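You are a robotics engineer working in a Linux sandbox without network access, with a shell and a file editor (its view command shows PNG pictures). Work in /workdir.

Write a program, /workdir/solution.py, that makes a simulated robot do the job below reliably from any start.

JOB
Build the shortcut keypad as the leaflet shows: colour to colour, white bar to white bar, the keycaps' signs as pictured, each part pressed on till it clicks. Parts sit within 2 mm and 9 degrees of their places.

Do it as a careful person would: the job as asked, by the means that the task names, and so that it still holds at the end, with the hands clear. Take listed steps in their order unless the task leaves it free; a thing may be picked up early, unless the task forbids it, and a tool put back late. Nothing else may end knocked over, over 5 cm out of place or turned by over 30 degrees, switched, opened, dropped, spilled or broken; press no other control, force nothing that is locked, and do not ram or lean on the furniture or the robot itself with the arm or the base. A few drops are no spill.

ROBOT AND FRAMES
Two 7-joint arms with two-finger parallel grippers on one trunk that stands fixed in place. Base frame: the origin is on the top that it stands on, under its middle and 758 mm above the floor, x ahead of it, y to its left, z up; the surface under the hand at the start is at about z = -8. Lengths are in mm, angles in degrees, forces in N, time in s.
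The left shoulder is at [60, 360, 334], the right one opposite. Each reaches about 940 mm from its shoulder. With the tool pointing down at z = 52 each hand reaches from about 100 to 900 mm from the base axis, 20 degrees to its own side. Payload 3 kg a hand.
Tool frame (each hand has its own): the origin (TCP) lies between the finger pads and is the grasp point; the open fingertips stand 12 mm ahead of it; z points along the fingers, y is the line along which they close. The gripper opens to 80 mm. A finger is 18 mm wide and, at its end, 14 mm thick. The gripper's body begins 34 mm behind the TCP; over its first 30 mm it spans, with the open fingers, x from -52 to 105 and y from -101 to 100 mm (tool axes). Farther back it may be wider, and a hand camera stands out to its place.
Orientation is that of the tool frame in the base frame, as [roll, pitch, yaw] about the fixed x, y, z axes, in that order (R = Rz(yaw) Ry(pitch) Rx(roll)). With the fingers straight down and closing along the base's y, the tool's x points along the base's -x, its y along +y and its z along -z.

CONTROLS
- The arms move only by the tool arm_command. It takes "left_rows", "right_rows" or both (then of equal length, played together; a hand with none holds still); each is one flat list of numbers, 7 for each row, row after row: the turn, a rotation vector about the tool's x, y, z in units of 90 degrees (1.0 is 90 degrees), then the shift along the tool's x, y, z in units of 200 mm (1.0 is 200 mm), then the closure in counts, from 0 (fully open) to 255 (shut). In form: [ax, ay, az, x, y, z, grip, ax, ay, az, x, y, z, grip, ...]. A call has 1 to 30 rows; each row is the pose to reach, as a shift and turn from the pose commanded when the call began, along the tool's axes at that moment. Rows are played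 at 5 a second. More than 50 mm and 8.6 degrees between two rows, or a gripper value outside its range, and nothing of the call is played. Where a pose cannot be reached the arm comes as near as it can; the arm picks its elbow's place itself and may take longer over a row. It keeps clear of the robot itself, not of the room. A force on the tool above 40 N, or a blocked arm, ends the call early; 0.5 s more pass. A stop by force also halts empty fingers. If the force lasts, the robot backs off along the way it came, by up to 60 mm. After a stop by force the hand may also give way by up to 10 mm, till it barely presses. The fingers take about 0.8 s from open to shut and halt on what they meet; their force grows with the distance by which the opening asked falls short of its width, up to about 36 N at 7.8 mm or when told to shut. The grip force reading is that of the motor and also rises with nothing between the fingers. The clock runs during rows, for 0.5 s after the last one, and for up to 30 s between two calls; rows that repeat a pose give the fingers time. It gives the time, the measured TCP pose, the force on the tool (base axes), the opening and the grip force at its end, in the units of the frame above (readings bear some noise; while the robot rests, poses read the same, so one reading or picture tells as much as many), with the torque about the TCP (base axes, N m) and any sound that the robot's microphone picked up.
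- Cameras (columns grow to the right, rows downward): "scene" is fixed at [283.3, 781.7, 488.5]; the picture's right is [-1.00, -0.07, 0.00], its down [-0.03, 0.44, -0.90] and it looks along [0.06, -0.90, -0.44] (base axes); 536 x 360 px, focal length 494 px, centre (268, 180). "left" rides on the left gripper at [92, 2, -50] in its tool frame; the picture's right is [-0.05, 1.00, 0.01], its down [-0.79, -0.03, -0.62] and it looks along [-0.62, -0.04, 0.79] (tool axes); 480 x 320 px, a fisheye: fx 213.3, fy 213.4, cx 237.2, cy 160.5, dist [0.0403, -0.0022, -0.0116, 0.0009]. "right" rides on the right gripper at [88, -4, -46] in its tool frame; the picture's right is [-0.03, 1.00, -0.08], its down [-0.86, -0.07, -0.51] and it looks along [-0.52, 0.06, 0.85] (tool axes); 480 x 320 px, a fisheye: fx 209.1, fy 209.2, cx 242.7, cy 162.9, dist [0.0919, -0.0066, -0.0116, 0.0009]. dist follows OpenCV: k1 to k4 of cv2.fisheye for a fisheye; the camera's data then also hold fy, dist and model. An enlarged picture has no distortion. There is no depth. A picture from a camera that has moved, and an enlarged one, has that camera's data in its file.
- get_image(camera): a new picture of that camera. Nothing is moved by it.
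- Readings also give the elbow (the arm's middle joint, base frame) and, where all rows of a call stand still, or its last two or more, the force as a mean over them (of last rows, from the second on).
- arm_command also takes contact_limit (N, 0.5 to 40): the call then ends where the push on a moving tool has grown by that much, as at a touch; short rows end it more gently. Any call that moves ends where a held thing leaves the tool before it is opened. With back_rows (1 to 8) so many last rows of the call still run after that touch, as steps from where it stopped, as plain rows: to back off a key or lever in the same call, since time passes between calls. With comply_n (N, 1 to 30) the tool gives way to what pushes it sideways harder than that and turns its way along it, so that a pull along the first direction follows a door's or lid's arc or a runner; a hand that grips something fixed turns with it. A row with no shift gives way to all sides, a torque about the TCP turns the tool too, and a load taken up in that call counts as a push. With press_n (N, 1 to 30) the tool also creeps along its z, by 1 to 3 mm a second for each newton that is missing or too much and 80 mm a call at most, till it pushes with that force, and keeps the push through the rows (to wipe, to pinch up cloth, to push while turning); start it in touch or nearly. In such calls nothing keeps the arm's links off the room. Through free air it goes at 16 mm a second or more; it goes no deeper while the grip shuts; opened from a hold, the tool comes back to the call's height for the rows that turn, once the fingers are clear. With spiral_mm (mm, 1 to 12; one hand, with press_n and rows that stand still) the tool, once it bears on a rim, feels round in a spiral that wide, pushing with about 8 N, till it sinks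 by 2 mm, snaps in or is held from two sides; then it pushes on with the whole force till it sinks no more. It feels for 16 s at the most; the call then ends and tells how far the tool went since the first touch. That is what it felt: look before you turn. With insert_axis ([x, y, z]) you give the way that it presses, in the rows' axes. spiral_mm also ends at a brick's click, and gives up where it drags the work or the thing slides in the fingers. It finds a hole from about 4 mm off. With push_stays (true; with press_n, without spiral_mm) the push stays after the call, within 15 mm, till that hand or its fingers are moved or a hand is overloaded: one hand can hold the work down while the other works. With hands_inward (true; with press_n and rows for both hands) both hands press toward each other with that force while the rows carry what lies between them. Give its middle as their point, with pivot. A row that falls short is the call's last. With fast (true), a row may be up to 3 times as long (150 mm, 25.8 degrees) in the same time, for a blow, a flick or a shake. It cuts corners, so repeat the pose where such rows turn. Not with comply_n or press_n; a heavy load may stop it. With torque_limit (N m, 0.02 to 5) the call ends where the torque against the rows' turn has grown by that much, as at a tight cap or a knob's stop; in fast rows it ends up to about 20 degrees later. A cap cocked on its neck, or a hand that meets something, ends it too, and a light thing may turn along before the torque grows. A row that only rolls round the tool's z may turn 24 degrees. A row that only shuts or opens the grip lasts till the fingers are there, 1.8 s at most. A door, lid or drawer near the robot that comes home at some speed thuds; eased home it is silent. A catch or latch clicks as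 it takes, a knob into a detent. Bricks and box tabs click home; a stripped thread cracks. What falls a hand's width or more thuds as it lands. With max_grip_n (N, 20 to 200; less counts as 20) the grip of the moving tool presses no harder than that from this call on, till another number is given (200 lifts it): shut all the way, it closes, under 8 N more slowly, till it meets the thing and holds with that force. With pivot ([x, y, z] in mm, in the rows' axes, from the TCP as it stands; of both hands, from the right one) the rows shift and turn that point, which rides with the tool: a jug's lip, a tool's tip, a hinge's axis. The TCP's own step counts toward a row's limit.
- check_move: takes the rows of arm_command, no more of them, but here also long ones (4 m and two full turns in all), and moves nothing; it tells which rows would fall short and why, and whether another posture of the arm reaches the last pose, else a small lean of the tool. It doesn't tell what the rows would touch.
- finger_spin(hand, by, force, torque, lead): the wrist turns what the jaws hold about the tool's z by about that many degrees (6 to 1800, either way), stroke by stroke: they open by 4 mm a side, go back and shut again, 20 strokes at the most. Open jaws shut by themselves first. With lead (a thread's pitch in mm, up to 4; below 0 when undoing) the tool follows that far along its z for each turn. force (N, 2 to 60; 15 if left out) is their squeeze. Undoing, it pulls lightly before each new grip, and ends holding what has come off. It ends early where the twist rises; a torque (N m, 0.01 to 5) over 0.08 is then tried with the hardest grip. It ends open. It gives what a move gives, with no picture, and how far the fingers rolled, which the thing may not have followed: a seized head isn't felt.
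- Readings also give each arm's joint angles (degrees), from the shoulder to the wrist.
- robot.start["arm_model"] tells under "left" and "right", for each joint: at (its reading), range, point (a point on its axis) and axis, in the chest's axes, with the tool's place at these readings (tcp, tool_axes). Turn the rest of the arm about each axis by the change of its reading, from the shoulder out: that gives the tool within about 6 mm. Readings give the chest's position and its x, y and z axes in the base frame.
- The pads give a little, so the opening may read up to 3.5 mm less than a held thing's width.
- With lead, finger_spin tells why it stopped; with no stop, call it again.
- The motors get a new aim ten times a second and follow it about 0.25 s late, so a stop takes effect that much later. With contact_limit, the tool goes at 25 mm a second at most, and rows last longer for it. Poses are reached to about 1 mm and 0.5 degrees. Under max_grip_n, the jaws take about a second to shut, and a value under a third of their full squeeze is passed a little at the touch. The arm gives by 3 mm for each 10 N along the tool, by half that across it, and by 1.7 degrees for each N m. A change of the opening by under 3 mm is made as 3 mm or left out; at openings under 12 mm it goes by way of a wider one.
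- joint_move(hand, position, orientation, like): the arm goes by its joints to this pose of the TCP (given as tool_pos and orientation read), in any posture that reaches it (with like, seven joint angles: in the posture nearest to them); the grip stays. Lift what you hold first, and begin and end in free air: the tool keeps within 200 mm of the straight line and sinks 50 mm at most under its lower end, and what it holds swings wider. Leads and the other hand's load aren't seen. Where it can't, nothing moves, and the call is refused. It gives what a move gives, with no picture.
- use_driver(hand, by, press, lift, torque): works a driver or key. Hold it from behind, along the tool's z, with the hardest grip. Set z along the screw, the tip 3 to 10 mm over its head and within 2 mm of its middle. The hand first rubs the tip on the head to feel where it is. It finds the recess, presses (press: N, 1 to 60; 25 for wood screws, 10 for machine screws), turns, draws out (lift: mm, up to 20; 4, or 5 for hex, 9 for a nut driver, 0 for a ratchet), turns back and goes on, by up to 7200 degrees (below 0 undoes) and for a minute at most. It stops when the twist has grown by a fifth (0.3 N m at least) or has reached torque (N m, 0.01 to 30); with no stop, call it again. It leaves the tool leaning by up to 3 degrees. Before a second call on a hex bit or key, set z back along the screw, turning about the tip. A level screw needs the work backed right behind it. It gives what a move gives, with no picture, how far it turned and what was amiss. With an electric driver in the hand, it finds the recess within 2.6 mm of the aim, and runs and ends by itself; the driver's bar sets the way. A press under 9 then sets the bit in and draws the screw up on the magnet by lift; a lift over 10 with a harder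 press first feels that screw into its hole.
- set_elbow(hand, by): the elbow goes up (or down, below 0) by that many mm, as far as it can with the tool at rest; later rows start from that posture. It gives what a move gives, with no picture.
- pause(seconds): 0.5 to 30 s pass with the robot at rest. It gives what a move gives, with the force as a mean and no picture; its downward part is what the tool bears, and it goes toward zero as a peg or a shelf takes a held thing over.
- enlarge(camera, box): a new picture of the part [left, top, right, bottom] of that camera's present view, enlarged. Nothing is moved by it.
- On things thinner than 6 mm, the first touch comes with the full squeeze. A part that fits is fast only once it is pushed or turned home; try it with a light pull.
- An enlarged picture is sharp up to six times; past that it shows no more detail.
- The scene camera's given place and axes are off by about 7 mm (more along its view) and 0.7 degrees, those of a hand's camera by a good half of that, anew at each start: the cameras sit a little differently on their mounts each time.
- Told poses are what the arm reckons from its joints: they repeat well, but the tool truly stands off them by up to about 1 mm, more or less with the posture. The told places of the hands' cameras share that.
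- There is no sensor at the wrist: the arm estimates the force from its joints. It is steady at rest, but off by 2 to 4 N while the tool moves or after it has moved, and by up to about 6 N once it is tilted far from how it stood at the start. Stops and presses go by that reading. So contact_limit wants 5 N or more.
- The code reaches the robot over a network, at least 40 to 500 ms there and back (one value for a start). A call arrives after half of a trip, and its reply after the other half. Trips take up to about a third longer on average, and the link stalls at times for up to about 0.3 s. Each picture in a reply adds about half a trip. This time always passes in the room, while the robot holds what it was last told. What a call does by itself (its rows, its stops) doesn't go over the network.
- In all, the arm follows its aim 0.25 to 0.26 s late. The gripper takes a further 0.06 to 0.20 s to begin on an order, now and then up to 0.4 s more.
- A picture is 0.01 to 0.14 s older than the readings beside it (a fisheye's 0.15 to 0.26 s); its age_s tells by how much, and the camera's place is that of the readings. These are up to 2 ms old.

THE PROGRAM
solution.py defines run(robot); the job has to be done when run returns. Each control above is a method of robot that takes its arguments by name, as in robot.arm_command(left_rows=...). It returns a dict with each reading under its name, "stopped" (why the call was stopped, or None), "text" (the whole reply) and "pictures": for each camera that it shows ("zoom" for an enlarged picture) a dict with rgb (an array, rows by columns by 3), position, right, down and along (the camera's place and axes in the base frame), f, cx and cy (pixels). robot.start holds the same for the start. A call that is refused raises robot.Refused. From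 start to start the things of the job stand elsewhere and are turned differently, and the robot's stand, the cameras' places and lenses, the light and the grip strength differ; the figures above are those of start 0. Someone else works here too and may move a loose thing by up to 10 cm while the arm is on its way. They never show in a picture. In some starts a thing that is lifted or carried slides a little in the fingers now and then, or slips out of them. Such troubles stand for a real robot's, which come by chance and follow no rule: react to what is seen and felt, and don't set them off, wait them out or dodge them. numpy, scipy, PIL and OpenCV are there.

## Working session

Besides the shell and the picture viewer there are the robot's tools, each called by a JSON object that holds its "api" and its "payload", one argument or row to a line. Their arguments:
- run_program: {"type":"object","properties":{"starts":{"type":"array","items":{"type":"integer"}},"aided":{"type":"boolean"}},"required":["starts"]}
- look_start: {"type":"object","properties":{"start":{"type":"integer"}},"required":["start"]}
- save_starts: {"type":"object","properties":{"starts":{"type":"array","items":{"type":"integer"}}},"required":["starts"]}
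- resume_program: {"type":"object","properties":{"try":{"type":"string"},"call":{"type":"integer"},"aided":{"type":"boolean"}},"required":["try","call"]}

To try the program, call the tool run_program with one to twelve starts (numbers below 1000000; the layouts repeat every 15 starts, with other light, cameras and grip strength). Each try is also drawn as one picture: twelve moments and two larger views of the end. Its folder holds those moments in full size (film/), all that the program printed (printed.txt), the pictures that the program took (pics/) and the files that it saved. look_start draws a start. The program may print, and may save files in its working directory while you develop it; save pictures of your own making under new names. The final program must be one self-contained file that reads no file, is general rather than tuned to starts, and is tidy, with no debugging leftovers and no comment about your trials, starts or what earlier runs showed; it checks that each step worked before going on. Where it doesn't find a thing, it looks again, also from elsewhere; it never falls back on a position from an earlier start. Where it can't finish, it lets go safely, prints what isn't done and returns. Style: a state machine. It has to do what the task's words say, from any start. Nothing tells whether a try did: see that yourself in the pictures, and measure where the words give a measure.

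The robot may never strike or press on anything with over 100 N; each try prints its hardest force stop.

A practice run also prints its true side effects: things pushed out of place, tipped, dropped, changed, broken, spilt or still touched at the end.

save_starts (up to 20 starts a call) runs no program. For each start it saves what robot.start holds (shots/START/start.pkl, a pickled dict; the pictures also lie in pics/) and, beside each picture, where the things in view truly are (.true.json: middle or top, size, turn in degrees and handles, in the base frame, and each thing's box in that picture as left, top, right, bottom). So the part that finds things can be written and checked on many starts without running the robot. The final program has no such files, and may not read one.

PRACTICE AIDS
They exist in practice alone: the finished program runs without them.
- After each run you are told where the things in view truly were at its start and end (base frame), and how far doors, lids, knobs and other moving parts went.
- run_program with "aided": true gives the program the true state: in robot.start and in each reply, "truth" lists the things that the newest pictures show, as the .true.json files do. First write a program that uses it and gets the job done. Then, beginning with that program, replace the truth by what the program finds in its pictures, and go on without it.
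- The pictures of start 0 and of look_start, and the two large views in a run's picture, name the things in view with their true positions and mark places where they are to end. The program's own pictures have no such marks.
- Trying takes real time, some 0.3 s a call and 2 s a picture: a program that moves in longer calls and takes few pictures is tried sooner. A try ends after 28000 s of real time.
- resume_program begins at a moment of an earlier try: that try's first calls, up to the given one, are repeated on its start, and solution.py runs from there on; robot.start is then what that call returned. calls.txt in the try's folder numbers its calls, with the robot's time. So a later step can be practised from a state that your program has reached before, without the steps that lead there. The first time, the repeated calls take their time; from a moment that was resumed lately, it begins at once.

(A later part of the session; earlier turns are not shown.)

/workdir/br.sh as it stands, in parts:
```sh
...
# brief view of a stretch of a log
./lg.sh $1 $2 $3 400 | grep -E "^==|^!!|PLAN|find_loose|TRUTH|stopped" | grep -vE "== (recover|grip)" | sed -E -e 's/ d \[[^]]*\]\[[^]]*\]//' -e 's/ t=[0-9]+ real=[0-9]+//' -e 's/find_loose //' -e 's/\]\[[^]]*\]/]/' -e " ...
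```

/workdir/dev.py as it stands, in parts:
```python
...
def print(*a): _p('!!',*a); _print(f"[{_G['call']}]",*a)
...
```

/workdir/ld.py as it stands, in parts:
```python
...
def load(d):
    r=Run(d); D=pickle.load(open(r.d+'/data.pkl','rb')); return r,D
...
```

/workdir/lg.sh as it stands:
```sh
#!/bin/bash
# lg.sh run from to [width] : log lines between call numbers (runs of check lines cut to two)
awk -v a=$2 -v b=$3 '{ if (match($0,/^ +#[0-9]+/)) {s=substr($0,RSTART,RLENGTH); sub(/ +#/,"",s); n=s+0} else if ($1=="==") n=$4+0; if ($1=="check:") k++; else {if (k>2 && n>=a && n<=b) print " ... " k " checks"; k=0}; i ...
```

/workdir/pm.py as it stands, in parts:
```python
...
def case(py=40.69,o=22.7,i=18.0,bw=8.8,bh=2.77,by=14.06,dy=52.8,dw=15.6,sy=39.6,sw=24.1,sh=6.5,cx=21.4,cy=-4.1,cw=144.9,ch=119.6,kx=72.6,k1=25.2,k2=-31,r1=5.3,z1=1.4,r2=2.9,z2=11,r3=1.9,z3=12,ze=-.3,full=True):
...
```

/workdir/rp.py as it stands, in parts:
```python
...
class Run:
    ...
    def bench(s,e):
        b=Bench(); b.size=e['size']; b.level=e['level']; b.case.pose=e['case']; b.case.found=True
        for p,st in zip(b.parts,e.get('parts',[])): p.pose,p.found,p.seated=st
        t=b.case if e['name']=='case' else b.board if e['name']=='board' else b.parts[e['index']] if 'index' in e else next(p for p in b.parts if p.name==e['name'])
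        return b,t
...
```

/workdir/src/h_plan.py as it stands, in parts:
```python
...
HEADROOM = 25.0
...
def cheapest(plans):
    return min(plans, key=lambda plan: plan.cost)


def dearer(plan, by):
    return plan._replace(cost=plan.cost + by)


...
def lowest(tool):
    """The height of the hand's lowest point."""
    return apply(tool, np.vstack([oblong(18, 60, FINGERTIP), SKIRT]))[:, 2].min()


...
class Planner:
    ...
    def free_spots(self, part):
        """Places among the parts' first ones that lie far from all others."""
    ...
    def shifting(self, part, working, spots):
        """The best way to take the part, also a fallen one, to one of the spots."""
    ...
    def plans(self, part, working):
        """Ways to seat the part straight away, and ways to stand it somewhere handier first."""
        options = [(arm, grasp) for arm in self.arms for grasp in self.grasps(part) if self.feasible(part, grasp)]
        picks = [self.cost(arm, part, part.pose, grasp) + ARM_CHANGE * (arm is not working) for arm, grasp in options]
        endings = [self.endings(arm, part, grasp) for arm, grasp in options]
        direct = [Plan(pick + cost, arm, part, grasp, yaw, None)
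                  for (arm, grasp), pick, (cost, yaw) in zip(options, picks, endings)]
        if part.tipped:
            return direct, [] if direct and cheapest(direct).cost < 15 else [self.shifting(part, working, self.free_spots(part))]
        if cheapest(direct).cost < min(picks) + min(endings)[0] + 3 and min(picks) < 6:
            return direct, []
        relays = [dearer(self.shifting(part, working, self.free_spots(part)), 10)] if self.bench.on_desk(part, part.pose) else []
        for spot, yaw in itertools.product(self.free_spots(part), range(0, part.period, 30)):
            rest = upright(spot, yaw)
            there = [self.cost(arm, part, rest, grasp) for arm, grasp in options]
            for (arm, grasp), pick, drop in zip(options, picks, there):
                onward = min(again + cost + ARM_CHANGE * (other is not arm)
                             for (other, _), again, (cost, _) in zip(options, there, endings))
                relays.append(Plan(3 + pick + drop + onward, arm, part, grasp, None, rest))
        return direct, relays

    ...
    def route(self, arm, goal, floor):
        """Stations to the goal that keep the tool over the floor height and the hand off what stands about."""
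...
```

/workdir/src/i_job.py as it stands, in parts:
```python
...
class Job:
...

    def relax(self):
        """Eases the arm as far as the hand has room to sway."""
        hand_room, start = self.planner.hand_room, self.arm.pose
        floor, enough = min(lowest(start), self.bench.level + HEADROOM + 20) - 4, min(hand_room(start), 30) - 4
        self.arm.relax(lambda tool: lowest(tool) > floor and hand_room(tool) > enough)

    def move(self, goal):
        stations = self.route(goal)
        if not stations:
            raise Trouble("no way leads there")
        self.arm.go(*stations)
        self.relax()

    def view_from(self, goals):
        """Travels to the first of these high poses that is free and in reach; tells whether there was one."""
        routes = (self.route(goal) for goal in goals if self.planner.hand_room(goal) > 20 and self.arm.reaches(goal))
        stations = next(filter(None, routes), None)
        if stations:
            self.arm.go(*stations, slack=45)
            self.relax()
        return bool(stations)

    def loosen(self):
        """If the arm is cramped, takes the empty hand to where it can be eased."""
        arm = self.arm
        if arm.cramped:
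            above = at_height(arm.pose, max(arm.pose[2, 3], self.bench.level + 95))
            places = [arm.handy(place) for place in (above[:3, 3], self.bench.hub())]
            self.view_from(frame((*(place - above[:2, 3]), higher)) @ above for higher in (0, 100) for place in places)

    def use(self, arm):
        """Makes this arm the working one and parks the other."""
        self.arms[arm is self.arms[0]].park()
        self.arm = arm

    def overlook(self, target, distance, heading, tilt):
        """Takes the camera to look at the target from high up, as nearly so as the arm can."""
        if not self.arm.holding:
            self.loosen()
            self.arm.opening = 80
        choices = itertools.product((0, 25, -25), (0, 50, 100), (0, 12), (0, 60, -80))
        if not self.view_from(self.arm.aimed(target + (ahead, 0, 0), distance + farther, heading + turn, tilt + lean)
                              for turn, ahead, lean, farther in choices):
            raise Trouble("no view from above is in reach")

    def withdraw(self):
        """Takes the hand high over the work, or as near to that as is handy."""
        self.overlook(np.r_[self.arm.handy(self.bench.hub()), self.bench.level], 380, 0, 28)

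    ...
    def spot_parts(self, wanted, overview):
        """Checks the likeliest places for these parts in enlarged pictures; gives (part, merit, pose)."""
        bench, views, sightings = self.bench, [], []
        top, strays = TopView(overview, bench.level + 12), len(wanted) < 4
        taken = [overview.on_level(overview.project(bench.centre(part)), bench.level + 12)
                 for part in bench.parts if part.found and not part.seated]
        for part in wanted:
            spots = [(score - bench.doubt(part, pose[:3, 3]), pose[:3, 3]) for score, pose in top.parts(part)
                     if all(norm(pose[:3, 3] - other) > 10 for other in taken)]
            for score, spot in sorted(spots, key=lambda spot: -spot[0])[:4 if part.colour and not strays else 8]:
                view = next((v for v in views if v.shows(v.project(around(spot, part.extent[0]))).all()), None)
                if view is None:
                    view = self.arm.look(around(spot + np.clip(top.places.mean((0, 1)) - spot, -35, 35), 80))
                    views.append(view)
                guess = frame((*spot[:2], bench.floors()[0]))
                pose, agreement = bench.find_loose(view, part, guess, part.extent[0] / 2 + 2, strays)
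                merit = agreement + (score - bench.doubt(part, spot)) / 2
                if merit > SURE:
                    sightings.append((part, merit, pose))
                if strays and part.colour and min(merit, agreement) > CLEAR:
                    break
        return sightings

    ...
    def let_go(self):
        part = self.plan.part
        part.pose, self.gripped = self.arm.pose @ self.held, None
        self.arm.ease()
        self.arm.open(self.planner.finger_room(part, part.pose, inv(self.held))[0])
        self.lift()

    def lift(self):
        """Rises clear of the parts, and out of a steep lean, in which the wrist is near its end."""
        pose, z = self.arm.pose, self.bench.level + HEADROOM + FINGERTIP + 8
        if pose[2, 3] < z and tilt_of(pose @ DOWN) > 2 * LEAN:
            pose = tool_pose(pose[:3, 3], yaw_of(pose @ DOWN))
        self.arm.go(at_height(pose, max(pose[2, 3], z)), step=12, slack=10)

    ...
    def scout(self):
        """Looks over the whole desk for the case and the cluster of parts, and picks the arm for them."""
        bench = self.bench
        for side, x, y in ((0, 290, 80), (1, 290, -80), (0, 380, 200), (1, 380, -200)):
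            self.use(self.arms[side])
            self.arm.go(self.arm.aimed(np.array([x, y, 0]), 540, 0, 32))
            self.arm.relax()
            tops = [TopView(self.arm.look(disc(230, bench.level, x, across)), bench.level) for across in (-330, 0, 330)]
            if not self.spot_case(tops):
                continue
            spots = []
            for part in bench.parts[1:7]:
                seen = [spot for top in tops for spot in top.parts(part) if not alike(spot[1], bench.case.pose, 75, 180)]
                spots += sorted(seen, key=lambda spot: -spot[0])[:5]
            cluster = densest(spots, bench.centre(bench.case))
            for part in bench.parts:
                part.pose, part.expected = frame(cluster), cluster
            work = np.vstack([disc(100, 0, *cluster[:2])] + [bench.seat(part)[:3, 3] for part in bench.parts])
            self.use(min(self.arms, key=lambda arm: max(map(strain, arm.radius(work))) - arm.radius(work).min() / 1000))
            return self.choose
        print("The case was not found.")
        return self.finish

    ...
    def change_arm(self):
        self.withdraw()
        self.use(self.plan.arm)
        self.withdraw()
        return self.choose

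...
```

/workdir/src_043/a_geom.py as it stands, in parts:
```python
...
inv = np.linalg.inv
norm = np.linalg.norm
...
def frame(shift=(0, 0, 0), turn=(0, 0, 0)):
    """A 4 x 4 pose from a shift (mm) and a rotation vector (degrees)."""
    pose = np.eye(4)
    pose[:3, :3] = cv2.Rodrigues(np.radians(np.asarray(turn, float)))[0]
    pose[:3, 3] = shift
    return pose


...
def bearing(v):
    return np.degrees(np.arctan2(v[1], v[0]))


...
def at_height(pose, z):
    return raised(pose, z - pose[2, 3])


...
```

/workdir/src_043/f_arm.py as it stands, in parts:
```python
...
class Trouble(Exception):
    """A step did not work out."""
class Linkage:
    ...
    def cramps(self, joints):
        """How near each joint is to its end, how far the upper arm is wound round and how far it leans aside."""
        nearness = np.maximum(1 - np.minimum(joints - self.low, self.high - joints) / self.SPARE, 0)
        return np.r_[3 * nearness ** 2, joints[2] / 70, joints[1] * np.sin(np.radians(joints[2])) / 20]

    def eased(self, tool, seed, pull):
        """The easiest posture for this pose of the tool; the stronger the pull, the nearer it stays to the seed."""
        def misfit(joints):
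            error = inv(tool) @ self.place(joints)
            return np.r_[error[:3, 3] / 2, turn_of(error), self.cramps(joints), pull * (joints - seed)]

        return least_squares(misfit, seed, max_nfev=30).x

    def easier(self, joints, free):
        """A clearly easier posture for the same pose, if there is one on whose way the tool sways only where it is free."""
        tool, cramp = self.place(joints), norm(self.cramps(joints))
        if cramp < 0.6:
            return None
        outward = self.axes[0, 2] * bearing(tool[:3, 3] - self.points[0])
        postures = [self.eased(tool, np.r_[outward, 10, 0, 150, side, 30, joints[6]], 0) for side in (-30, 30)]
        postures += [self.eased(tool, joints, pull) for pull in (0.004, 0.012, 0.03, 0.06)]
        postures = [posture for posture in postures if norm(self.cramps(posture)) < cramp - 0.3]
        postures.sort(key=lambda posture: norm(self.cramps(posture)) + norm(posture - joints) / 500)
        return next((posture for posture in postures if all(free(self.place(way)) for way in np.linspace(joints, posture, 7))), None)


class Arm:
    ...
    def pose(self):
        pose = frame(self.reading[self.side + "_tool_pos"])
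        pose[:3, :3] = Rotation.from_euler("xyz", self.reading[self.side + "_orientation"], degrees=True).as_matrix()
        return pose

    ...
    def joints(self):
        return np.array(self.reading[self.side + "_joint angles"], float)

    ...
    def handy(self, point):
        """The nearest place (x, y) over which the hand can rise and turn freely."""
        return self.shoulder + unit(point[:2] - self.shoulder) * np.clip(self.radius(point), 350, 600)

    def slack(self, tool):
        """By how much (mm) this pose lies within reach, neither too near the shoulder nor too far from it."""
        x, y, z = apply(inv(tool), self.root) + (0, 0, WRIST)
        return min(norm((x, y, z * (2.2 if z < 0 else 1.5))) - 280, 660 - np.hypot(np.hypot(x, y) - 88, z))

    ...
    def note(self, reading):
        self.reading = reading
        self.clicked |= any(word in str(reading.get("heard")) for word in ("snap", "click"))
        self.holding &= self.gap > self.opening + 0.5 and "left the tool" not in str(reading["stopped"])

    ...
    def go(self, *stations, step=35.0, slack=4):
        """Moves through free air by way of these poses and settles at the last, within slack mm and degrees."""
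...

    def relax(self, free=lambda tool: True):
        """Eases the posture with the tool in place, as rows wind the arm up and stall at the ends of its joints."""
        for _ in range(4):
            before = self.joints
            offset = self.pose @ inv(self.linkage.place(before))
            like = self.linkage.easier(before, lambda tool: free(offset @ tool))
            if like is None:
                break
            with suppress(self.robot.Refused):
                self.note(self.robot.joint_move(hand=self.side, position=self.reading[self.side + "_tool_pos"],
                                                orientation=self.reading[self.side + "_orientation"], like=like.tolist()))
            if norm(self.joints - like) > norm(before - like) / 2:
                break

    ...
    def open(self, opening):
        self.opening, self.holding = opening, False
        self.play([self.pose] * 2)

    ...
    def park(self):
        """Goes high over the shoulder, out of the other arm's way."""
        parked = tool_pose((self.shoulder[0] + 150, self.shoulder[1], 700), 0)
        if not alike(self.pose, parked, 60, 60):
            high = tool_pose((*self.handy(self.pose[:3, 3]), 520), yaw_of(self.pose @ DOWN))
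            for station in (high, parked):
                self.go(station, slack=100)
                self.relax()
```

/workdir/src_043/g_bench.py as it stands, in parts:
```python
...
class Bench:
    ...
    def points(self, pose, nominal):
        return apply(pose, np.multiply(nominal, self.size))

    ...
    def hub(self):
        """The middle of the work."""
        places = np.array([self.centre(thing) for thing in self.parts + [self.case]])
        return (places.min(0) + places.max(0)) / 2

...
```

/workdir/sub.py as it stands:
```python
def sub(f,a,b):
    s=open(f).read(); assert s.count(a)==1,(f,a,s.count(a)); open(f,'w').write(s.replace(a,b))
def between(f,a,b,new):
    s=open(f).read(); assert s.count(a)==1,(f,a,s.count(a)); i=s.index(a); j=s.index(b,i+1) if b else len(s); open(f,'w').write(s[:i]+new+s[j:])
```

```bash
cd /workdir && ./lg.sh 044_start19 575 672 170 | grep -E "PLAN|contact_limit|CENTRE|^!!|TRUTH" | cut -c1-200 | tail -40; echo;  ./lg.sh 044_start26 603 746 170 | grep -E "PLAN|contact_limit|CENTRE|^!!|TRUTH" | cut -c1-200 | head -30
```

```text
 TRUTH tilt 90 err [-0.7 -1.3 0.7]
!! Setback in grip: the red switch can't be carried there with this grasp
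 PLAN cost 10.4 left yaw None rest [ 229.57 -166.9 25.94][-22.5 22.5 -88. ] grasp 0/78 twist 8 radius 529 hand 38 fingers [21.48 3.34]
 TRUTH tilt 90 err [-0.5 -0.8 0.8]
 TRUTH tilt 90 err [-0.7 -1.6 0.7]
 CENTRE 0.6 [ 313.06 -105.22 38.2 ] calls 1 first [0.14 0.62] left [-0.36 0.32]
 #606 10r {'contact_limit': 8} [313.6, -105.6, 55.6] Fz 1.0 gap 21.7 ['stopped in row 4 (left hand): the force on the tool changed by as much as was asked; the commanded 
!! Setback in grip: the way down to the red switch is blocked
 PLAN cost 14.4 left yaw None rest [ 229.57 -166.9 25.95][-22.6 22.5 -88. ] grasp 0/78 twist 8 radius 530 hand 38 fingers [24.09 3.62]
 TRUTH tilt 90 err [-0.4 -0.7 0.7]
 TRUTH tilt 90 err [-0.9 -1.9 0.7]
 CENTRE 0.6 [ 312.88 -105.58 38.22] calls 1 first [0.82 0.68] left [0.02 0.18]
 #617 10r {'contact_limit': 8} [313.4, -105.8, 55.5] Fz 0.6 gap 24.7 ['stopped in row 3 (left hand): the force on the tool changed by as much as was asked; the commanded 
!! Setback in grip: the way down to the red switch is blocked
 PLAN cost 16.0 left yaw None rest [ 234.51 -170.98 27.53][-36.3 1. 39.1] grasp 6/-43 twist -157 radius 532 hand 46 fingers [20.01 1.29]
 TRUTH tilt 90 err [-0.5 -0.4 0.7]
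 TRUTH tilt 90 err [-0.6 -0.1 0.7]
 CENTRE 0.6 [ 312.06 -106.05 39.52] calls 0 first [ 0.14 -0.35] left [ 0.14 -0.35]
 #628 10r {'contact_limit': 8} [311.8, -106.7, 47.2] Fz 2.1 gap 19.7 ['stopped in row 7 (left hand): the force on the tool changed by as much as was asked; the commanded 
!! Setback in grip: the way down to the red switch is blocked
 PLAN cost 18.7 left yaw None rest [ 229.49 -166.9 26.01][-23.1 23.1 -87.8] grasp 0/78 twist 8 radius 528 hand 38 fingers [19.06 2.09]
 TRUTH tilt 90 err [-0.4 -0.8 0.8]
 TRUTH tilt 90 err [-0.8 -1.4 0.7]
 CENTRE 0.6 [ 313. -105.11 38.28] calls 0 first [-0.2 0.51] left [-0.2 0.51]
 #642 10r {'contact_limit': 8} [313.4, -104.9, 55.9] Fz -0.5 gap 19.7 ['stopped in row 4 (left hand): the force on the tool changed by as much as was asked; the commanded
!! Setback in grip: the way down to the red switch is blocked
 PLAN cost 19.6 left yaw None rest [ 233.13 -159.49 30.68][ 0. -127. 127.6] grasp 0/0 twist 99 radius 531 hand 97 fingers [23.85 5.66]
 TRUTH tilt 90 err [-0.2 -0.7 0.7]
 TRUTH tilt 90 err [ 0.3 -0.6 0.7]
 CENTRE 0.6 [ 309.31 -108.96 39.22] calls 1 first [-0.91 0.16] left [-0.21 -0.14]
 #654 10r {'contact_limit': 8} [309.5, -109.6, 47.6] Fz 3.0 gap 23.7 ['stopped in row 8 (left hand): the force on the tool changed by as much as was asked; the commanded 
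!! Setback in grip: the way down to the red switch is blocked
 PLAN cost 21.5 left yaw None rest [ 233.13 -159.49 30.7 ][ 0. 127.2 -127.4] grasp 30/0 twist 98 radius 534 hand 38 fingers [21.22 3.07]
 TRUTH tilt 90 err [ 0.1 -0.6 0.8]
 TRUTH tilt 90 err [ 0.2 -0.8 0.7]
 CENTRE 0.6 [ 314.01 -109.9 40.06] calls 0 first [ 0.49 -0. ] left [ 0.49 -0. ]
 #664 10r {'contact_limit': 8} [315.7, -110.4, 41.3] Fz 4.1 gap 20.6 
 #669 9r {'contact_limit': 8} [230.8, -167.7, 42.5] Fz 7.0 gap 13.9 [ 64 32 12 123 -70 38 -44]
!! GAVE UP red switch
 PLAN cost 0.0 left yaw 0 rest None grasp 0/0 twist -68 radius 612 hand 54 fingers [24.06 9.45]

!! Setback in carry: dropped orange switch
 TRUTH tilt 136 err [174.1 112.8 -22.4]
 TRUTH tilt 136 err [54.4 20.3 1. ]
 TRUTH tilt 136 err [ 21.9 -91.1 0.5]
 TRUTH tilt 136 err [-1. 0.1 1.8]
 TRUTH tilt 136 err [35.9 -6.2 -3.8]
 TRUTH tilt 136 err [-7.3 5.5 -0.1]
 TRUTH tilt 136 err [181.3 -45.7 -22.4]
 TRUTH tilt 136 err [ 84.5 -39. 6.8]
 PLAN cost 11.4 right yaw None rest [279.16 9.58 20.33][ 29.3 70.8 -38.2] grasp -0/56 twist 32 radius 460 hand 58 fingers [23.52 18.62]
 TRUTH tilt 136 err [ 0.1 -0. -0. ]
 TRUTH tilt 136 err [ 0.3 -0.3 -0. ]
 CENTRE 0.6 [289.16 39.07 29.3 ] calls 0 first [-0.36 -0.17] left [-0.36 -0.17]
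 #621 10r {'contact_limit': 8} [289.4, 39.4, 44.5] Fz 2.1 gap 23.3 ['stopped in row 4 (right hand): the force on the tool changed by as much as was asked; the commanded p
!! Setback in grip: the way down to the orange switch is blocked
 PLAN cost 15.2 right yaw None rest [279.2 9.55 20.27][ 28.9 69.7 -38.6] grasp 0/57 twist 32 radius 460 hand 57 fingers [23.53 16.45]
 TRUTH tilt 136 err [ 0.2 -0.2 -0.1]
 TRUTH tilt 136 err [-0.1 0.3 -0. ]
 CENTRE 0.6 [288.93 39.57 29.13] calls 0 first [ 0.07 -0.37] left [ 0.07 -0.37]
 #631 10r {'contact_limit': 8} [289.3, 40.0, 44.5] Fz 1.0 gap 23.3 ['stopped in row 5 (right hand): the force on the tool changed by as much as was asked; the commanded p
!! Setback in grip: the way down to the orange switch is blocked
 PLAN cost 11.5 left yaw None rest [279.2 9.56 20.28][ 28.9 69.8 -38.6] grasp 0/57 twist -124 radius 394 hand 57 fingers [23.53 16.64]
 TRUTH tilt 136 err [-0.2 -0.2 -0. ]
 TRUTH tilt 136 err [-0.1 -0.1 -0. ]
 CENTRE 0.6 [288.87 39.1 29.11] calls 1 first [ 0.23 -0.8 ] left [0.03 0.4 ]
 #652 10r {'contact_limit': 8} [289.4, 39.0, 44.6] Fz 2.2 gap 24.1 ['stopped in row 5 (left hand): the force on the tool changed by as much as was asked; the commanded po
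!! Setback in grip: the way down to the orange switch is blocked
 PLAN cost 15.5 left yaw None rest [279.19 9.55 20.28][ 28.9 69.9 -38.4] grasp -0/57 twist -124 radius 394 hand 57 fingers [23.51 16.55]
 TRUTH tilt 136 err [-0.2 -0.3 -0.1]
 TRUTH tilt 136 err [-0.2 0. -0. ]
```

```bash
cd /workdir && for a in "26 104 169" "29 99 202" "22 92 221" "19 90 260"; do set -- $a; echo "--- $1"; ./lg.sh 044_start$1 $2 $3 400 | grep -E "^==|^!!|PLAN|find_loose|TRUTH|stopped" | awk '/^== /{st=$2} st!="survey"' | grep -vE "^== " | sed -E -e 's/ d \[[^]]*\]\[[^]]*\]//' -e 's/find_loose //' -e 's/\]\[[^]]*\]/]/' -e "s/([0-9]{2})\.[0-9]+/\1/g" -e 's/ hand .*//' -e 's/display //' | sed -e ':a;N;$!ba;s/\n TRUTH/ T/g' | cut -c1-130 | head -24; done
```

```text
--- 26
!! Setback in carry: dropped display
 PLAN cost 23 right yaw None rest [332 -3.95 22] grasp 13/-37 twist 59 radius 586
 v35 q=0.69 [351 163 11] hue 0.00 tilt 90 under -8.0 T tilt 90 err [ 53 100 -11]
 PLAN cost 19 right yaw None rest [261 19 17] grasp 13/71 twist -136 radius 602
 v36 q=0.40 [322 186 28] hue 0.00 tilt 65 under 3.5 T tilt 90 err [ 33 115 8.7]
!! Setback in approach: the is not where it was
 PLAN cost 5.8 right yaw None rest [297 46 19] grasp 0/77 twist -69 radius 593
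 v44 q=0.51 [333 183 43] hue 0.00 tilt 115 under 9.7 T tilt 90 err [ 33 113. 17]
 PLAN cost 8.9 right yaw None rest [260 22 25] grasp -0/77 twist -90 radius 597
 v45 q=0.55 [321 170 26] hue 0.00 tilt 67 under 7.2 T tilt 90 err [32 98 5.6]
 PLAN cost 18 right yaw None rest [300 38 19 ] grasp 5/-3 twist -65 radius 586
 v46 q=0.44 [309 159 39] hue 0.00 tilt 87 under 9.7 T tilt 90 err [11. 96 16]
!! Setback in approach: the is not where it was
 PLAN cost 7.7 right yaw None rest [297 47. 19] grasp -0/78 twist -159 radius 591
 v52 q=0.71 [261 193 39] hue 0.00 tilt 88 under 9.7 T tilt 90 err [-28 130 16]
 PLAN cost 6.1 right yaw None rest [297 46 18] grasp -0/76 twist 112 radius 603
 v53 q=0.40 [277 207 17] hue 0.00 tilt 39 under -0.3 T tilt 90 err [-19 136 -0.1]
!! Setback in approach: the is not where it was
!! GAVE UP display
 PLAN cost 0.0 right yaw 0 rest None grasp 0/0 twist 66 radius 355
--- 29
!! Setback in carry: dropped display
 PLAN cost 5.9 left yaw None rest [ 269 -109. 24] grasp 0/78 twist -89 radius 279
 v33 q=0.47 [204 123 20] hue 0.00 tilt 0 under 5.7 T tilt 180 err [-10 26 6. ]
!! Setback in approach: the is not where it was
 PLAN cost 7.1 left yaw None rest [ 269 -109. 24] grasp -0/78 twist 22 radius 273
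 v40 q=0.46 [194 121 34] hue 0.00 tilt 41 under 10 T tilt 180 err [-21 19 17]
!! Setback in approach: the is not where it was
 PLAN cost 17 left yaw None rest [221 -83 43] grasp -5/11 twist 7 radius 301
 v47 q=0.71 [215 96 29] hue 0.00 tilt 178 under -0.3 T tilt 180 err [0.3 0. 0.7]
 v48 q=0.72 [215 97 29] hue 0.00 tilt 178 under -0.3 T tilt 180 err [ 0.2 -0.1 0.7]
 PLAN cost 9.3 left yaw None rest [221 -83 32] grasp -1/73 twist 25 radius 457
 v49 q=0.59 [219 -65 33] hue 0.00 tilt 180 under 3.7 T tilt 180 err [-0.1 -0.8 0.1]
 PLAN cost 19 left yaw None rest [225 -81 43] grasp 0/-45 twist -153 radius 452
 v50 q=0.85 [207 -67 49] hue 0.00 tilt 90 under 13 T tilt 180 err [-5.1 -2.5 23]
 PLAN cost 6.6 left yaw None rest [ 185 -145. 24] grasp 0/78 twist -64 radius 458
 v51 q=0.66 [224 -64 42] hue 0.00 tilt 178 under 13 T tilt 180 err [5.2 0.3 9.8]
!! Setback in approach: the is not where it was
 PLAN cost 17 left yaw None rest [ 201 -179 43] grasp -0/-46 twist 27 radius 458
 v59 q=0.65 [205 -62 42] hue 0.00 tilt 90 under 6.9 T tilt 180 err [-7.4 2.7 16]
 PLAN cost 13 left yaw None rest [ 185 -143 24] grasp 12/71 twist -48 radius 450
 v60 q=0.57 [230 -62 28] hue 0.00 tilt 91 under 3.7 T tilt 180 err [3.4 2.6 2.4]
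!! GAVE UP display
 PLAN cost 0.0 left yaw 0 rest None grasp 0/0 twist -71 radius 407
--- 22
!! Setback in carry: dropped display
 PLAN cost 30 left yaw None rest [204 -49 37 ] grasp 26/-1 twist 100 radius 585
 v35 q=0.73 [ 378. -134 12] hue 0.00 tilt 178 under -20 T tilt 44 err [ 70 4.3 -66]
 v36 q=0.83 [ 378 -134 11 ] hue 0.00 tilt 180 under -20 T tilt 44 err [ 71. 4.2 -67. ]
 #121 9r {'contact_limit': 8} [209, -48, 37] Fz 1.7 gap 39 ['stopped in row 9 (left hand): the force on the tool changed by as muc
 PLAN cost 21 left yaw None rest [209 -49 38] grasp -8/-58 twist -49 radius 433
 v37 q=0.82 [204 -49. 35] hue 0.00 tilt 179 under 3.6 T tilt 180 err [-0.8 0. 0.7]
 PLAN cost 17 left yaw None rest [216 -97 36] grasp -1/13 twist -65 radius 436
 v38 q=0.62 [217 -49 45] hue 0.00 tilt 60 under 12 T tilt 180 err [ 6.7 -0.8 20]
 PLAN cost 2.4 left yaw None rest [223 -96 22] grasp 5/-15 twist -68 radius 435
 v39 q=0.67 [204 -48 35] hue 0.00 tilt 180 under 3.6 T tilt 180 err [-0.6 0.4 0.6]
!! Setback in approach: the is not where it was
 PLAN cost 17 left yaw None rest [216 -96 36] grasp -38/18 twist -65 radius 435
 v47 q=0.72 [201 -44 52] hue 0.00 tilt 112 under 10 T tilt 180 err [ 2.6 4.7 21]
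 PLAN cost 9.4 left yaw None rest [217 -97 33] grasp -8/79 twist -69 radius 434
 v48 q=0.44 [204 -48 15] hue 0.00 tilt 0 under -2.2 T tilt 180 err [-0.2 0.3 -5.2]
!! Setback in approach: the is not where it was
 PLAN cost 18 left yaw None rest [ 226 -101 45] grasp -0/-45 twist -155 radius 430
 v57 q=0.78 [204 -48 35] hue 0.00 tilt 179 under 3.6 T tilt 180 err [-0.1 0.4 0.7]
 v58 q=0.81 [204 -48 35] hue 0.00 tilt 179 under 3.6 T tilt 180 err [-0.3 0.7 0.8]
 #194 9r {'contact_limit': 8} [227, -101, 50] Fz 0.6 gap 18 ['stopped in row 9 (left hand): the force on the tool changed by as mu
 PLAN cost 9.9 left yaw None rest [274 -79 35] grasp -1/69 twist 71 radius 477
 v59 q=0.73 [212 -79 39] hue 0.00 tilt 180 under 7.3 T tilt 180 err [-0.7 0.8 4.4]
 PLAN cost 16 left yaw None rest [216 -97 36] grasp -3/12 twist -28 radius 463
--- 19
!! Setback in carry: dropped display
 PLAN cost 19 left yaw None rest [ 290 -182 30] grasp -0/-90 twist -59 radius 478
 v35 q=0.78 [227 -84 32] hue 0.00 tilt 89 under 3.6 T tilt 90 err [-0.9 -0.2 -0.7]
 PLAN cost 5.5 left yaw None rest [245 -98 24] grasp 0/77 twist -60 radius 478
 v36 q=0.76 [227 -84 32] hue 0.00 tilt 89 under 3.6 T tilt 90 err [-0.9 -0.2 -0.7]
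 v37 q=0.86 [226 -83 32 ] hue 0.00 tilt 90 under 3.6 T tilt 90 err [-1.4 0.1 -0.6]
 PLAN cost 11 left yaw 0 rest None grasp 0/0 twist 112 radius 499
 v38 q=0.70 [ 248 -100 24] hue 0.00 tilt 38 under 3.6 T tilt 37 err [ 0.2 0.1 -0.2]
 v39 q=0.92 [ 248 -100 24] hue 0.00 tilt 36 under 3.6 T tilt 37 err [ 0.2 0. -0.1]
 #137 10r {'contact_limit': 8} [259, -101, 48] Fz 3.9 gap 44 ['stopped in row 8 (left hand): the force on the tool changed by as m
!! Setback in grip: the way down to the is blocked
 PLAN cost 14 left yaw None rest [304 -93 24] grasp -0/-0 twist 21 radius 496
 v40 q=0.79 [ 247 -100 24] hue 0.00 tilt 37 under 3.6 T tilt 37 err [-0.2 0.1 -0.1]
 v41 q=0.92 [ 247 -101 24] hue 0.00 tilt 36 under 3.6 T tilt 37 err [-0.3 -0.2 -0.2]
 #155 10r {'contact_limit': 8} [299, -94, 38] Fz 2.2 gap 19 ['stopped in row 10 (left hand): the force on the tool changed by as m
 PLAN cost 12 left yaw None rest [ 253 -238 24] grasp -0/0 twist -29 radius 510
 v42 q=0.87 [306 -95 24] hue 0.00 tilt 36 under 3.6 T tilt 37 err [ 0.2 -0.8 -0.1]
 v43 q=0.86 [305 -95 24] hue 0.00 tilt 36 under 3.6 T tilt 37 err [ 0.1 -0.5 -0.1]
 PLAN cost 12 left yaw None rest [304 -93 24] grasp 0/-0 twist 118 radius 632
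 v44 q=0.86 [ 254 -236 24] hue 0.00 tilt 37 under 3.6 T tilt 37 err [ 0.2 0.3 -0.2]
 v45 q=0.93 [ 253 -236 24] hue 0.00 tilt 37 under 3.6 T tilt 37 err [-0.1 0.2 -0.2]
 PLAN cost 12 left yaw None rest [ 253 -238 24] grasp -0/0 twist -29 radius 511
 v46 q=0.86 [306 -94 24] hue 0.00 tilt 37 under 3.6 T tilt 37 err [ 0.1 -0. -0.1]
 v47 q=0.86 [305 -95 24] hue 0.00 tilt 36 under 3.6 T tilt 37 err [-0.5 -0.4 -0.2]
```

```bash
cd /workdir && for d in runs/0[2-4]*; do [ -f $d/log.txt ] && awk -v d=$d '/^== /{st=$0} /^!!.*(left the tool|has left the|not seen in the fingers|slid too far)/{split(st,a," "); print d, a[2], a[4], a[5], a[8], a[9], substr($0,length($0)-75,30)}' $d/log.txt; done | sed 's/runs.//' | cut -c1-110; ls -d runs/0[2-4]* | wc -l
```

```text
023_start19 carry 243 t=249 orange switch !! Setback in carry: the orang
023_start20 grip 432 t=604 green keycap d): the held thing left the to
031_start53 carry 521 t=654 blue keycap !! Setback in carry: the blue 
031_start53 align 548 t=686 blue keycap !! Setback in align: the blue 
031_start53 align 573 t=716 blue keycap !! Setback in align: the blue 
031_start53 align 598 t=748 blue keycap !! Setback in align: the blue 
031_start53 align 624 t=784 blue keycap !! Setback in align: the blue 
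031_start55 carry 278 t=278 blue switch d): the held thing left the to
036_start61 carry 642 t=839 blue keycap d): the held thing left the to
040_start22 carry 281 t=478 red switch !! Setback in carry: the red s
040_start22 align 508 t=811 yellow keycap d): the held thing left the to
042_start104 carry 436 t=527 yellow keycap d): the held thing left the to
042_start93 set_down 615 t=887 red keycap d): the held thing left the to
043_start29 carry 820 t=1869 green keycap d): the held thing left the to
044_start29 carry 461 t=867 yellow keycap d): the held thing left the to
89
```

```bash
cd /workdir && cat > e.py <<'EOF'
from sub import *
f='src/f_arm.py'
sub(f,'''    def easier(self, joints, free):
        """A clearly easier posture for the same pose, if there is one on whose way the tool sways only where it is free."""
        tool, cramp = self.place(joints), norm(self.cramps(joints))
''','''    def easier(self, joints, tool, free):
        """A clearly easier posture for this pose, if there is one on whose way the tool sways only where it is free."""
        cramp = norm(self.cramps(joints))
''')
sub(f,"np.linspace(joints, posture, 7)","np.linspace(joints, posture, 9)")
between(f,"    def relax(self, free=","            if norm(self.joints - like)",'''    def relax(self, place, free=lambda tool: True):
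        """Eases the posture, with the tool ending at this place, as rows wind the arm up and stall at the ends of its joints."""
        goal = frame(place - self.pose[:3, 3]) @ self.pose
        for _ in range(4):
            before = self.joints
            offset = self.pose @ inv(self.linkage.place(before))
            like = self.linkage.easier(before, inv(offset) @ goal, lambda tool: free(offset @ tool))
            if like is None:
                break
            with suppress(self.robot.Refused):
                self.note(self.robot.joint_move(hand=self.side, position=place.tolist(),
                                                orientation=self.reading[self.side + "_orientation"], like=like.tolist()))
''')
sub(f,'''                self.go(station, slack=100)
                self.relax()''','''                self.go(station, slack=100)
                self.relax(self.pose[:3, 3])''')
f='src/i_job.py'
between(f,"    def relax(self):","    def view_from",'''    def relax(self, place=None):
        """Eases the arm, on the spot or on the way to a place, as far as the hand has room to sway."""
        hand_room, start = self.planner.hand_room, self.arm.pose
        floor, enough = min(lowest(start), self.bench.level + HEADROOM + 20) - 4, min(hand_room(start), 30) - 4
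        self.arm.relax(start[:3, 3] if place is None else place, lambda tool: lowest(tool) > floor and hand_room(tool) > enough)

    def move(self, goal):
        stations = self.route(goal)
        if not stations and self.arm.cramped:
            self.loosen()
            stations = self.route(goal)
        if not stations:
            raise Trouble("no way leads there")
        self.arm.go(*stations)
        self.relax()

''')
between(f,"    def loosen(self):","    def use(",'''    def loosen(self):
        """If the arm is cramped, takes the hand to where it can be eased; by the joints, if rows stall."""
        arm, start = self.arm, self.arm.pose
        places = [np.r_[arm.handy(place), max(start[2, 3], self.bench.level + 95) + higher]
                  for higher in (0, 100) for place in (start[:3, 3], self.bench.hub())]
        if arm.cramped and not self.view_from(frame(place - start[:3, 3]) @ start for place in places):
            for place in places:
                if arm.cramped:
                    self.relax(place)

''')
sub(f,"            self.arm.relax()\n","            self.arm.relax(self.arm.pose[:3, 3])\n")
sub(f,"            self.relax()\n            self.withdraw()","            self.withdraw()")
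sub(f,'''        if not self.arm.holding:
            self.loosen()
            self.arm.opening = 80''','''        self.loosen()
        if not self.arm.holding:
            self.arm.opening = 80''')
sub(f,'''        self.lift()
        if arm.holding:
            if not self.bench.case.found''','''        with suppress(Trouble):
            self.lift()
        if arm.holding:
            if not self.bench.case.found''')
f='src/h_plan.py'
sub(f,"return direct, [] if direct and cheapest(direct).cost < 15 else [self.shifting(part, working, self.free_spots(part))]",
"return direct, [dearer(self.shifting(part, working, self.free_spots(part)), min(endings)[0] if endings else 0)]")
EOF
python e.py && ./mk.sh x1.py && grep -n "relax(" src/*.py; ls shots | head -3; cat > t37.py <<'EOF'
import glob,pickle,types
exec(''.join(open(f).read() for f in sorted(glob.glob('/workdir/src/[a-z]_*.py'))))
np.set_printoptions(precision=0,suppress=True)
for s,side,j in((22,'left',[164,9,-83,172,51,11,-72]),(23,'right',[2,6,18,174,-70,2,-40])):
    st=pickle.load(open(f'shots/{s}/start.pkl','rb')); arm=Arm(types.SimpleNamespace(start=st),side); L=arm.linkage; j=np.array(j,float)
    t=L.place(j); print(t[:3,3],L.low,L.high,'slack',arm.slack(at_height(t,56)))
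    for hi in(0,100):
        place=np.r_[arm.handy(t[:3,3]),110+hi]; goal=frame(place-t[:3,3])@t
        like=L.easier(j,goal,lambda x:lowest(x)>min(lowest(t),60)-4); print(place,like, like is not None and [round(lowest(L.place(w))) for w in np.linspace(j,like,9)])
EOF
python t37.py
```

```text
2041 solution.py
src/f_arm.py:176:    def relax(self, place, free=lambda tool: True):
src/f_arm.py:258:                self.relax(self.pose[:3, 3])
src/i_job.py:44:    def relax(self, place=None):
src/i_job.py:48:        self.arm.relax(start[:3, 3] if place is None else place, lambda tool: lowest(tool) > floor and hand_room(tool) > enough)
src/i_job.py:58:        self.relax()
src/i_job.py:66:            self.relax()
src/i_job.py:77:                    self.relax(place)
src/i_job.py:213:            self.arm.relax(self.arm.pose[:3, 3])
0
1
10
[179. 103.  71.] [-164.  -99. -164.    6. -164.  -33. -209.] [164.  99. 164. 174. 164. 179. 119.] slack 43.61618692926817
[208.  43. 110.] None False
[208.  43. 210.] None False
[ 244. -203.   50.] [-164.  -99. -164.    6. -164.  -33. -209.] [164.  99. 164. 174. 164. 179. 119.] slack 8.042891164422429
[ 326. -133.  110.] [ 40.  -4.   0. 165.   0.  19. -90.] [37, 40, 46, 52, 60, 69, 78, 88, 98]
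[ 326. -133.  210.] [ 40. -23.  -0. 163.   0.  41. -90.] [37, 47, 62, 81, 103, 126, 149, 173, 198]
```

```bash
cd /workdir && cat >> t37.py <<'EOF'
st=pickle.load(open(f'shots/22/start.pkl','rb')); arm=Arm(types.SimpleNamespace(start=st),'left'); L=arm.linkage; j=np.array([164,9,-83,172,51,11,-72.]); t=L.place(j)
print(arm.shoulder, L.axes[0], norm(L.cramps(j)))
for hi in (0,100,200):
    place=np.r_[arm.handy(t[:3,3]),110+hi]; tool=frame(place-t[:3,3])@t
    outward = L.axes[0, 2] * bearing(tool[:3, 3] - L.points[0])
    P=[L.eased(tool, np.r_[outward, 10, 0, 150, side, 30, j[6]], 0) for side in (-30, 30)]+[L.eased(tool, j, pull) for pull in (0.004, 0.012, 0.03, 0.06)]
    for p in P: print(hi,p,round(norm(L.cramps(p)),1),[round(lowest(L.place(w))) for w in np.linspace(j,p,9)])
EOF
python t37.py | tail -19; ./lg.sh 044_start22 860 918 200 | grep -E "joint_move|\] *$|^==" | grep -v "TRUTH\|settle\|find\|CENTRE\|STAND" | tail -12
```

```text
[ 60. 360.] [ 0.  0. -1.] 3.5983586055122347
0 [ 65.  -4.   0. 165.  -1.  19. -36.] 0.0 [59, 52, 48, 48, 52, 60, 71, 84, 98]
0 [ 65.  -4.  -0. 165.  -1.  19. -36.] 0.0 [59, 52, 48, 48, 52, 60, 71, 84, 98]
0 [167.  26. -89. 160.  56.  32. -76.] 4.0 [59, 62, 65, 69, 74, 79, 84, 90, 96]
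0 [167.  26. -89. 161.  55.  32. -76.] 4.0 [59, 62, 65, 69, 74, 79, 84, 90, 96]
0 [167.  24. -90. 161.  54.  31. -75.] 4.0 [59, 62, 65, 69, 74, 79, 84, 90, 96]
0 [167.  22. -90. 161.  50.  29. -72.] 4.0 [59, 62, 65, 69, 74, 79, 84, 90, 96]
100 [ 65. -23.   0. 163.  -1.  40. -37.] 0.0 [59, 48, 49, 60, 80, 106, 136, 167, 198]
100 [ 65. -23.  -0. 163.  -1.  40. -37.] 0.0 [59, 48, 49, 60, 80, 106, 136, 167, 198]
100 [ 168.   87. -105.  155.   74.   94.  -90.] 6.0 [59, 63, 73, 88, 108, 130, 153, 177, 198]
100 [ 169.   86. -105.  155.   74.   93.  -90.] 6.0 [59, 63, 73, 88, 108, 130, 153, 176, 198]
100 [ 170.   80. -106.  156.   71.   88.  -89.] 6.1 [59, 63, 72, 87, 105, 127, 150, 174, 198]
100 [ 175.   65. -107.  156.   64.   75.  -84.] 6.6 [59, 63, 71, 85, 102, 122, 145, 171, 197]
200 [ 65. -34.   0. 155.  -0.  59. -37.] 0.0 [59, 49, 57, 80, 116, 159, 204, 251, 298]
200 [ 65. -34.  -0. 155.  -0.  59. -37.] 0.0 [59, 49, 57, 80, 116, 159, 204, 251, 298]
200 [ 162.   90. -121.  148.   63.  106.  -92.] 5.0 [59, 67, 85, 112, 146, 185, 226, 265, 298]
200 [ 162.   89. -121.  148.   63.  106.  -92.] 5.0 [59, 67, 85, 112, 146, 185, 226, 265, 298]
200 [ 164.   87. -121.  148.   61.  103.  -91.] 5.1 [59, 66, 84, 110, 144, 182, 223, 263, 298]
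200 [ 170.   77. -121.  149.   56.   94.  -86.] 5.7 [59, 66, 82, 107, 138, 175, 216, 258, 298]
 #890 19r [191.1, -252.1, 104.6] Fz 0.6 gap 29.2 [ 62 33 16 110 -14 40 -33]
 #893 6r [215.2, -208.0, 54.9] Fz 2.7 gap 29.2 [ 59 34 15 117 -16 31 -34]
== grip call 894 t=1600 real=2135 left knob
== carry call 899 t=1608 real=2140 left knob
 #901 13r [178.6, 106.1, 60.3] Fz 1.0 gap 19.2 [129 5 -50 173 45 6 -69]
 #902 joint_move [139 8 -58 171 54 8 -76] [41.1, 250.9, 641.1] 
== align call 904 t=1614 real=2149 left knob
== insert call 908 t=1618 real=2153 left knob
== press call 909 t=1620 real=2155 left knob
 #913 4r [179.1, 104.7, 38.5] Fz 11.6 gap 19.0 ['heard: snap'] 
== check call 916 t=1630 real=2166 left knob
== finish call 918 t=1630 real=2167 left knob
```

```bash
cd /workdir && cat > e.py <<'EOF'
from sub import *
f='src/i_job.py'
sub(f,'''        floor, enough = min(lowest(start), self.bench.level + HEADROOM + 20) - 4, min(hand_room(start), 30) - 4
''','''        floor = min(lowest(start) - 4, self.bench.level + HEADROOM + 16 * (place is None))
        enough = min(hand_room(start), 30) - 4
''')
EOF
python e.py && ./mk.sh x1.py
```

```text
2042 solution.py
```

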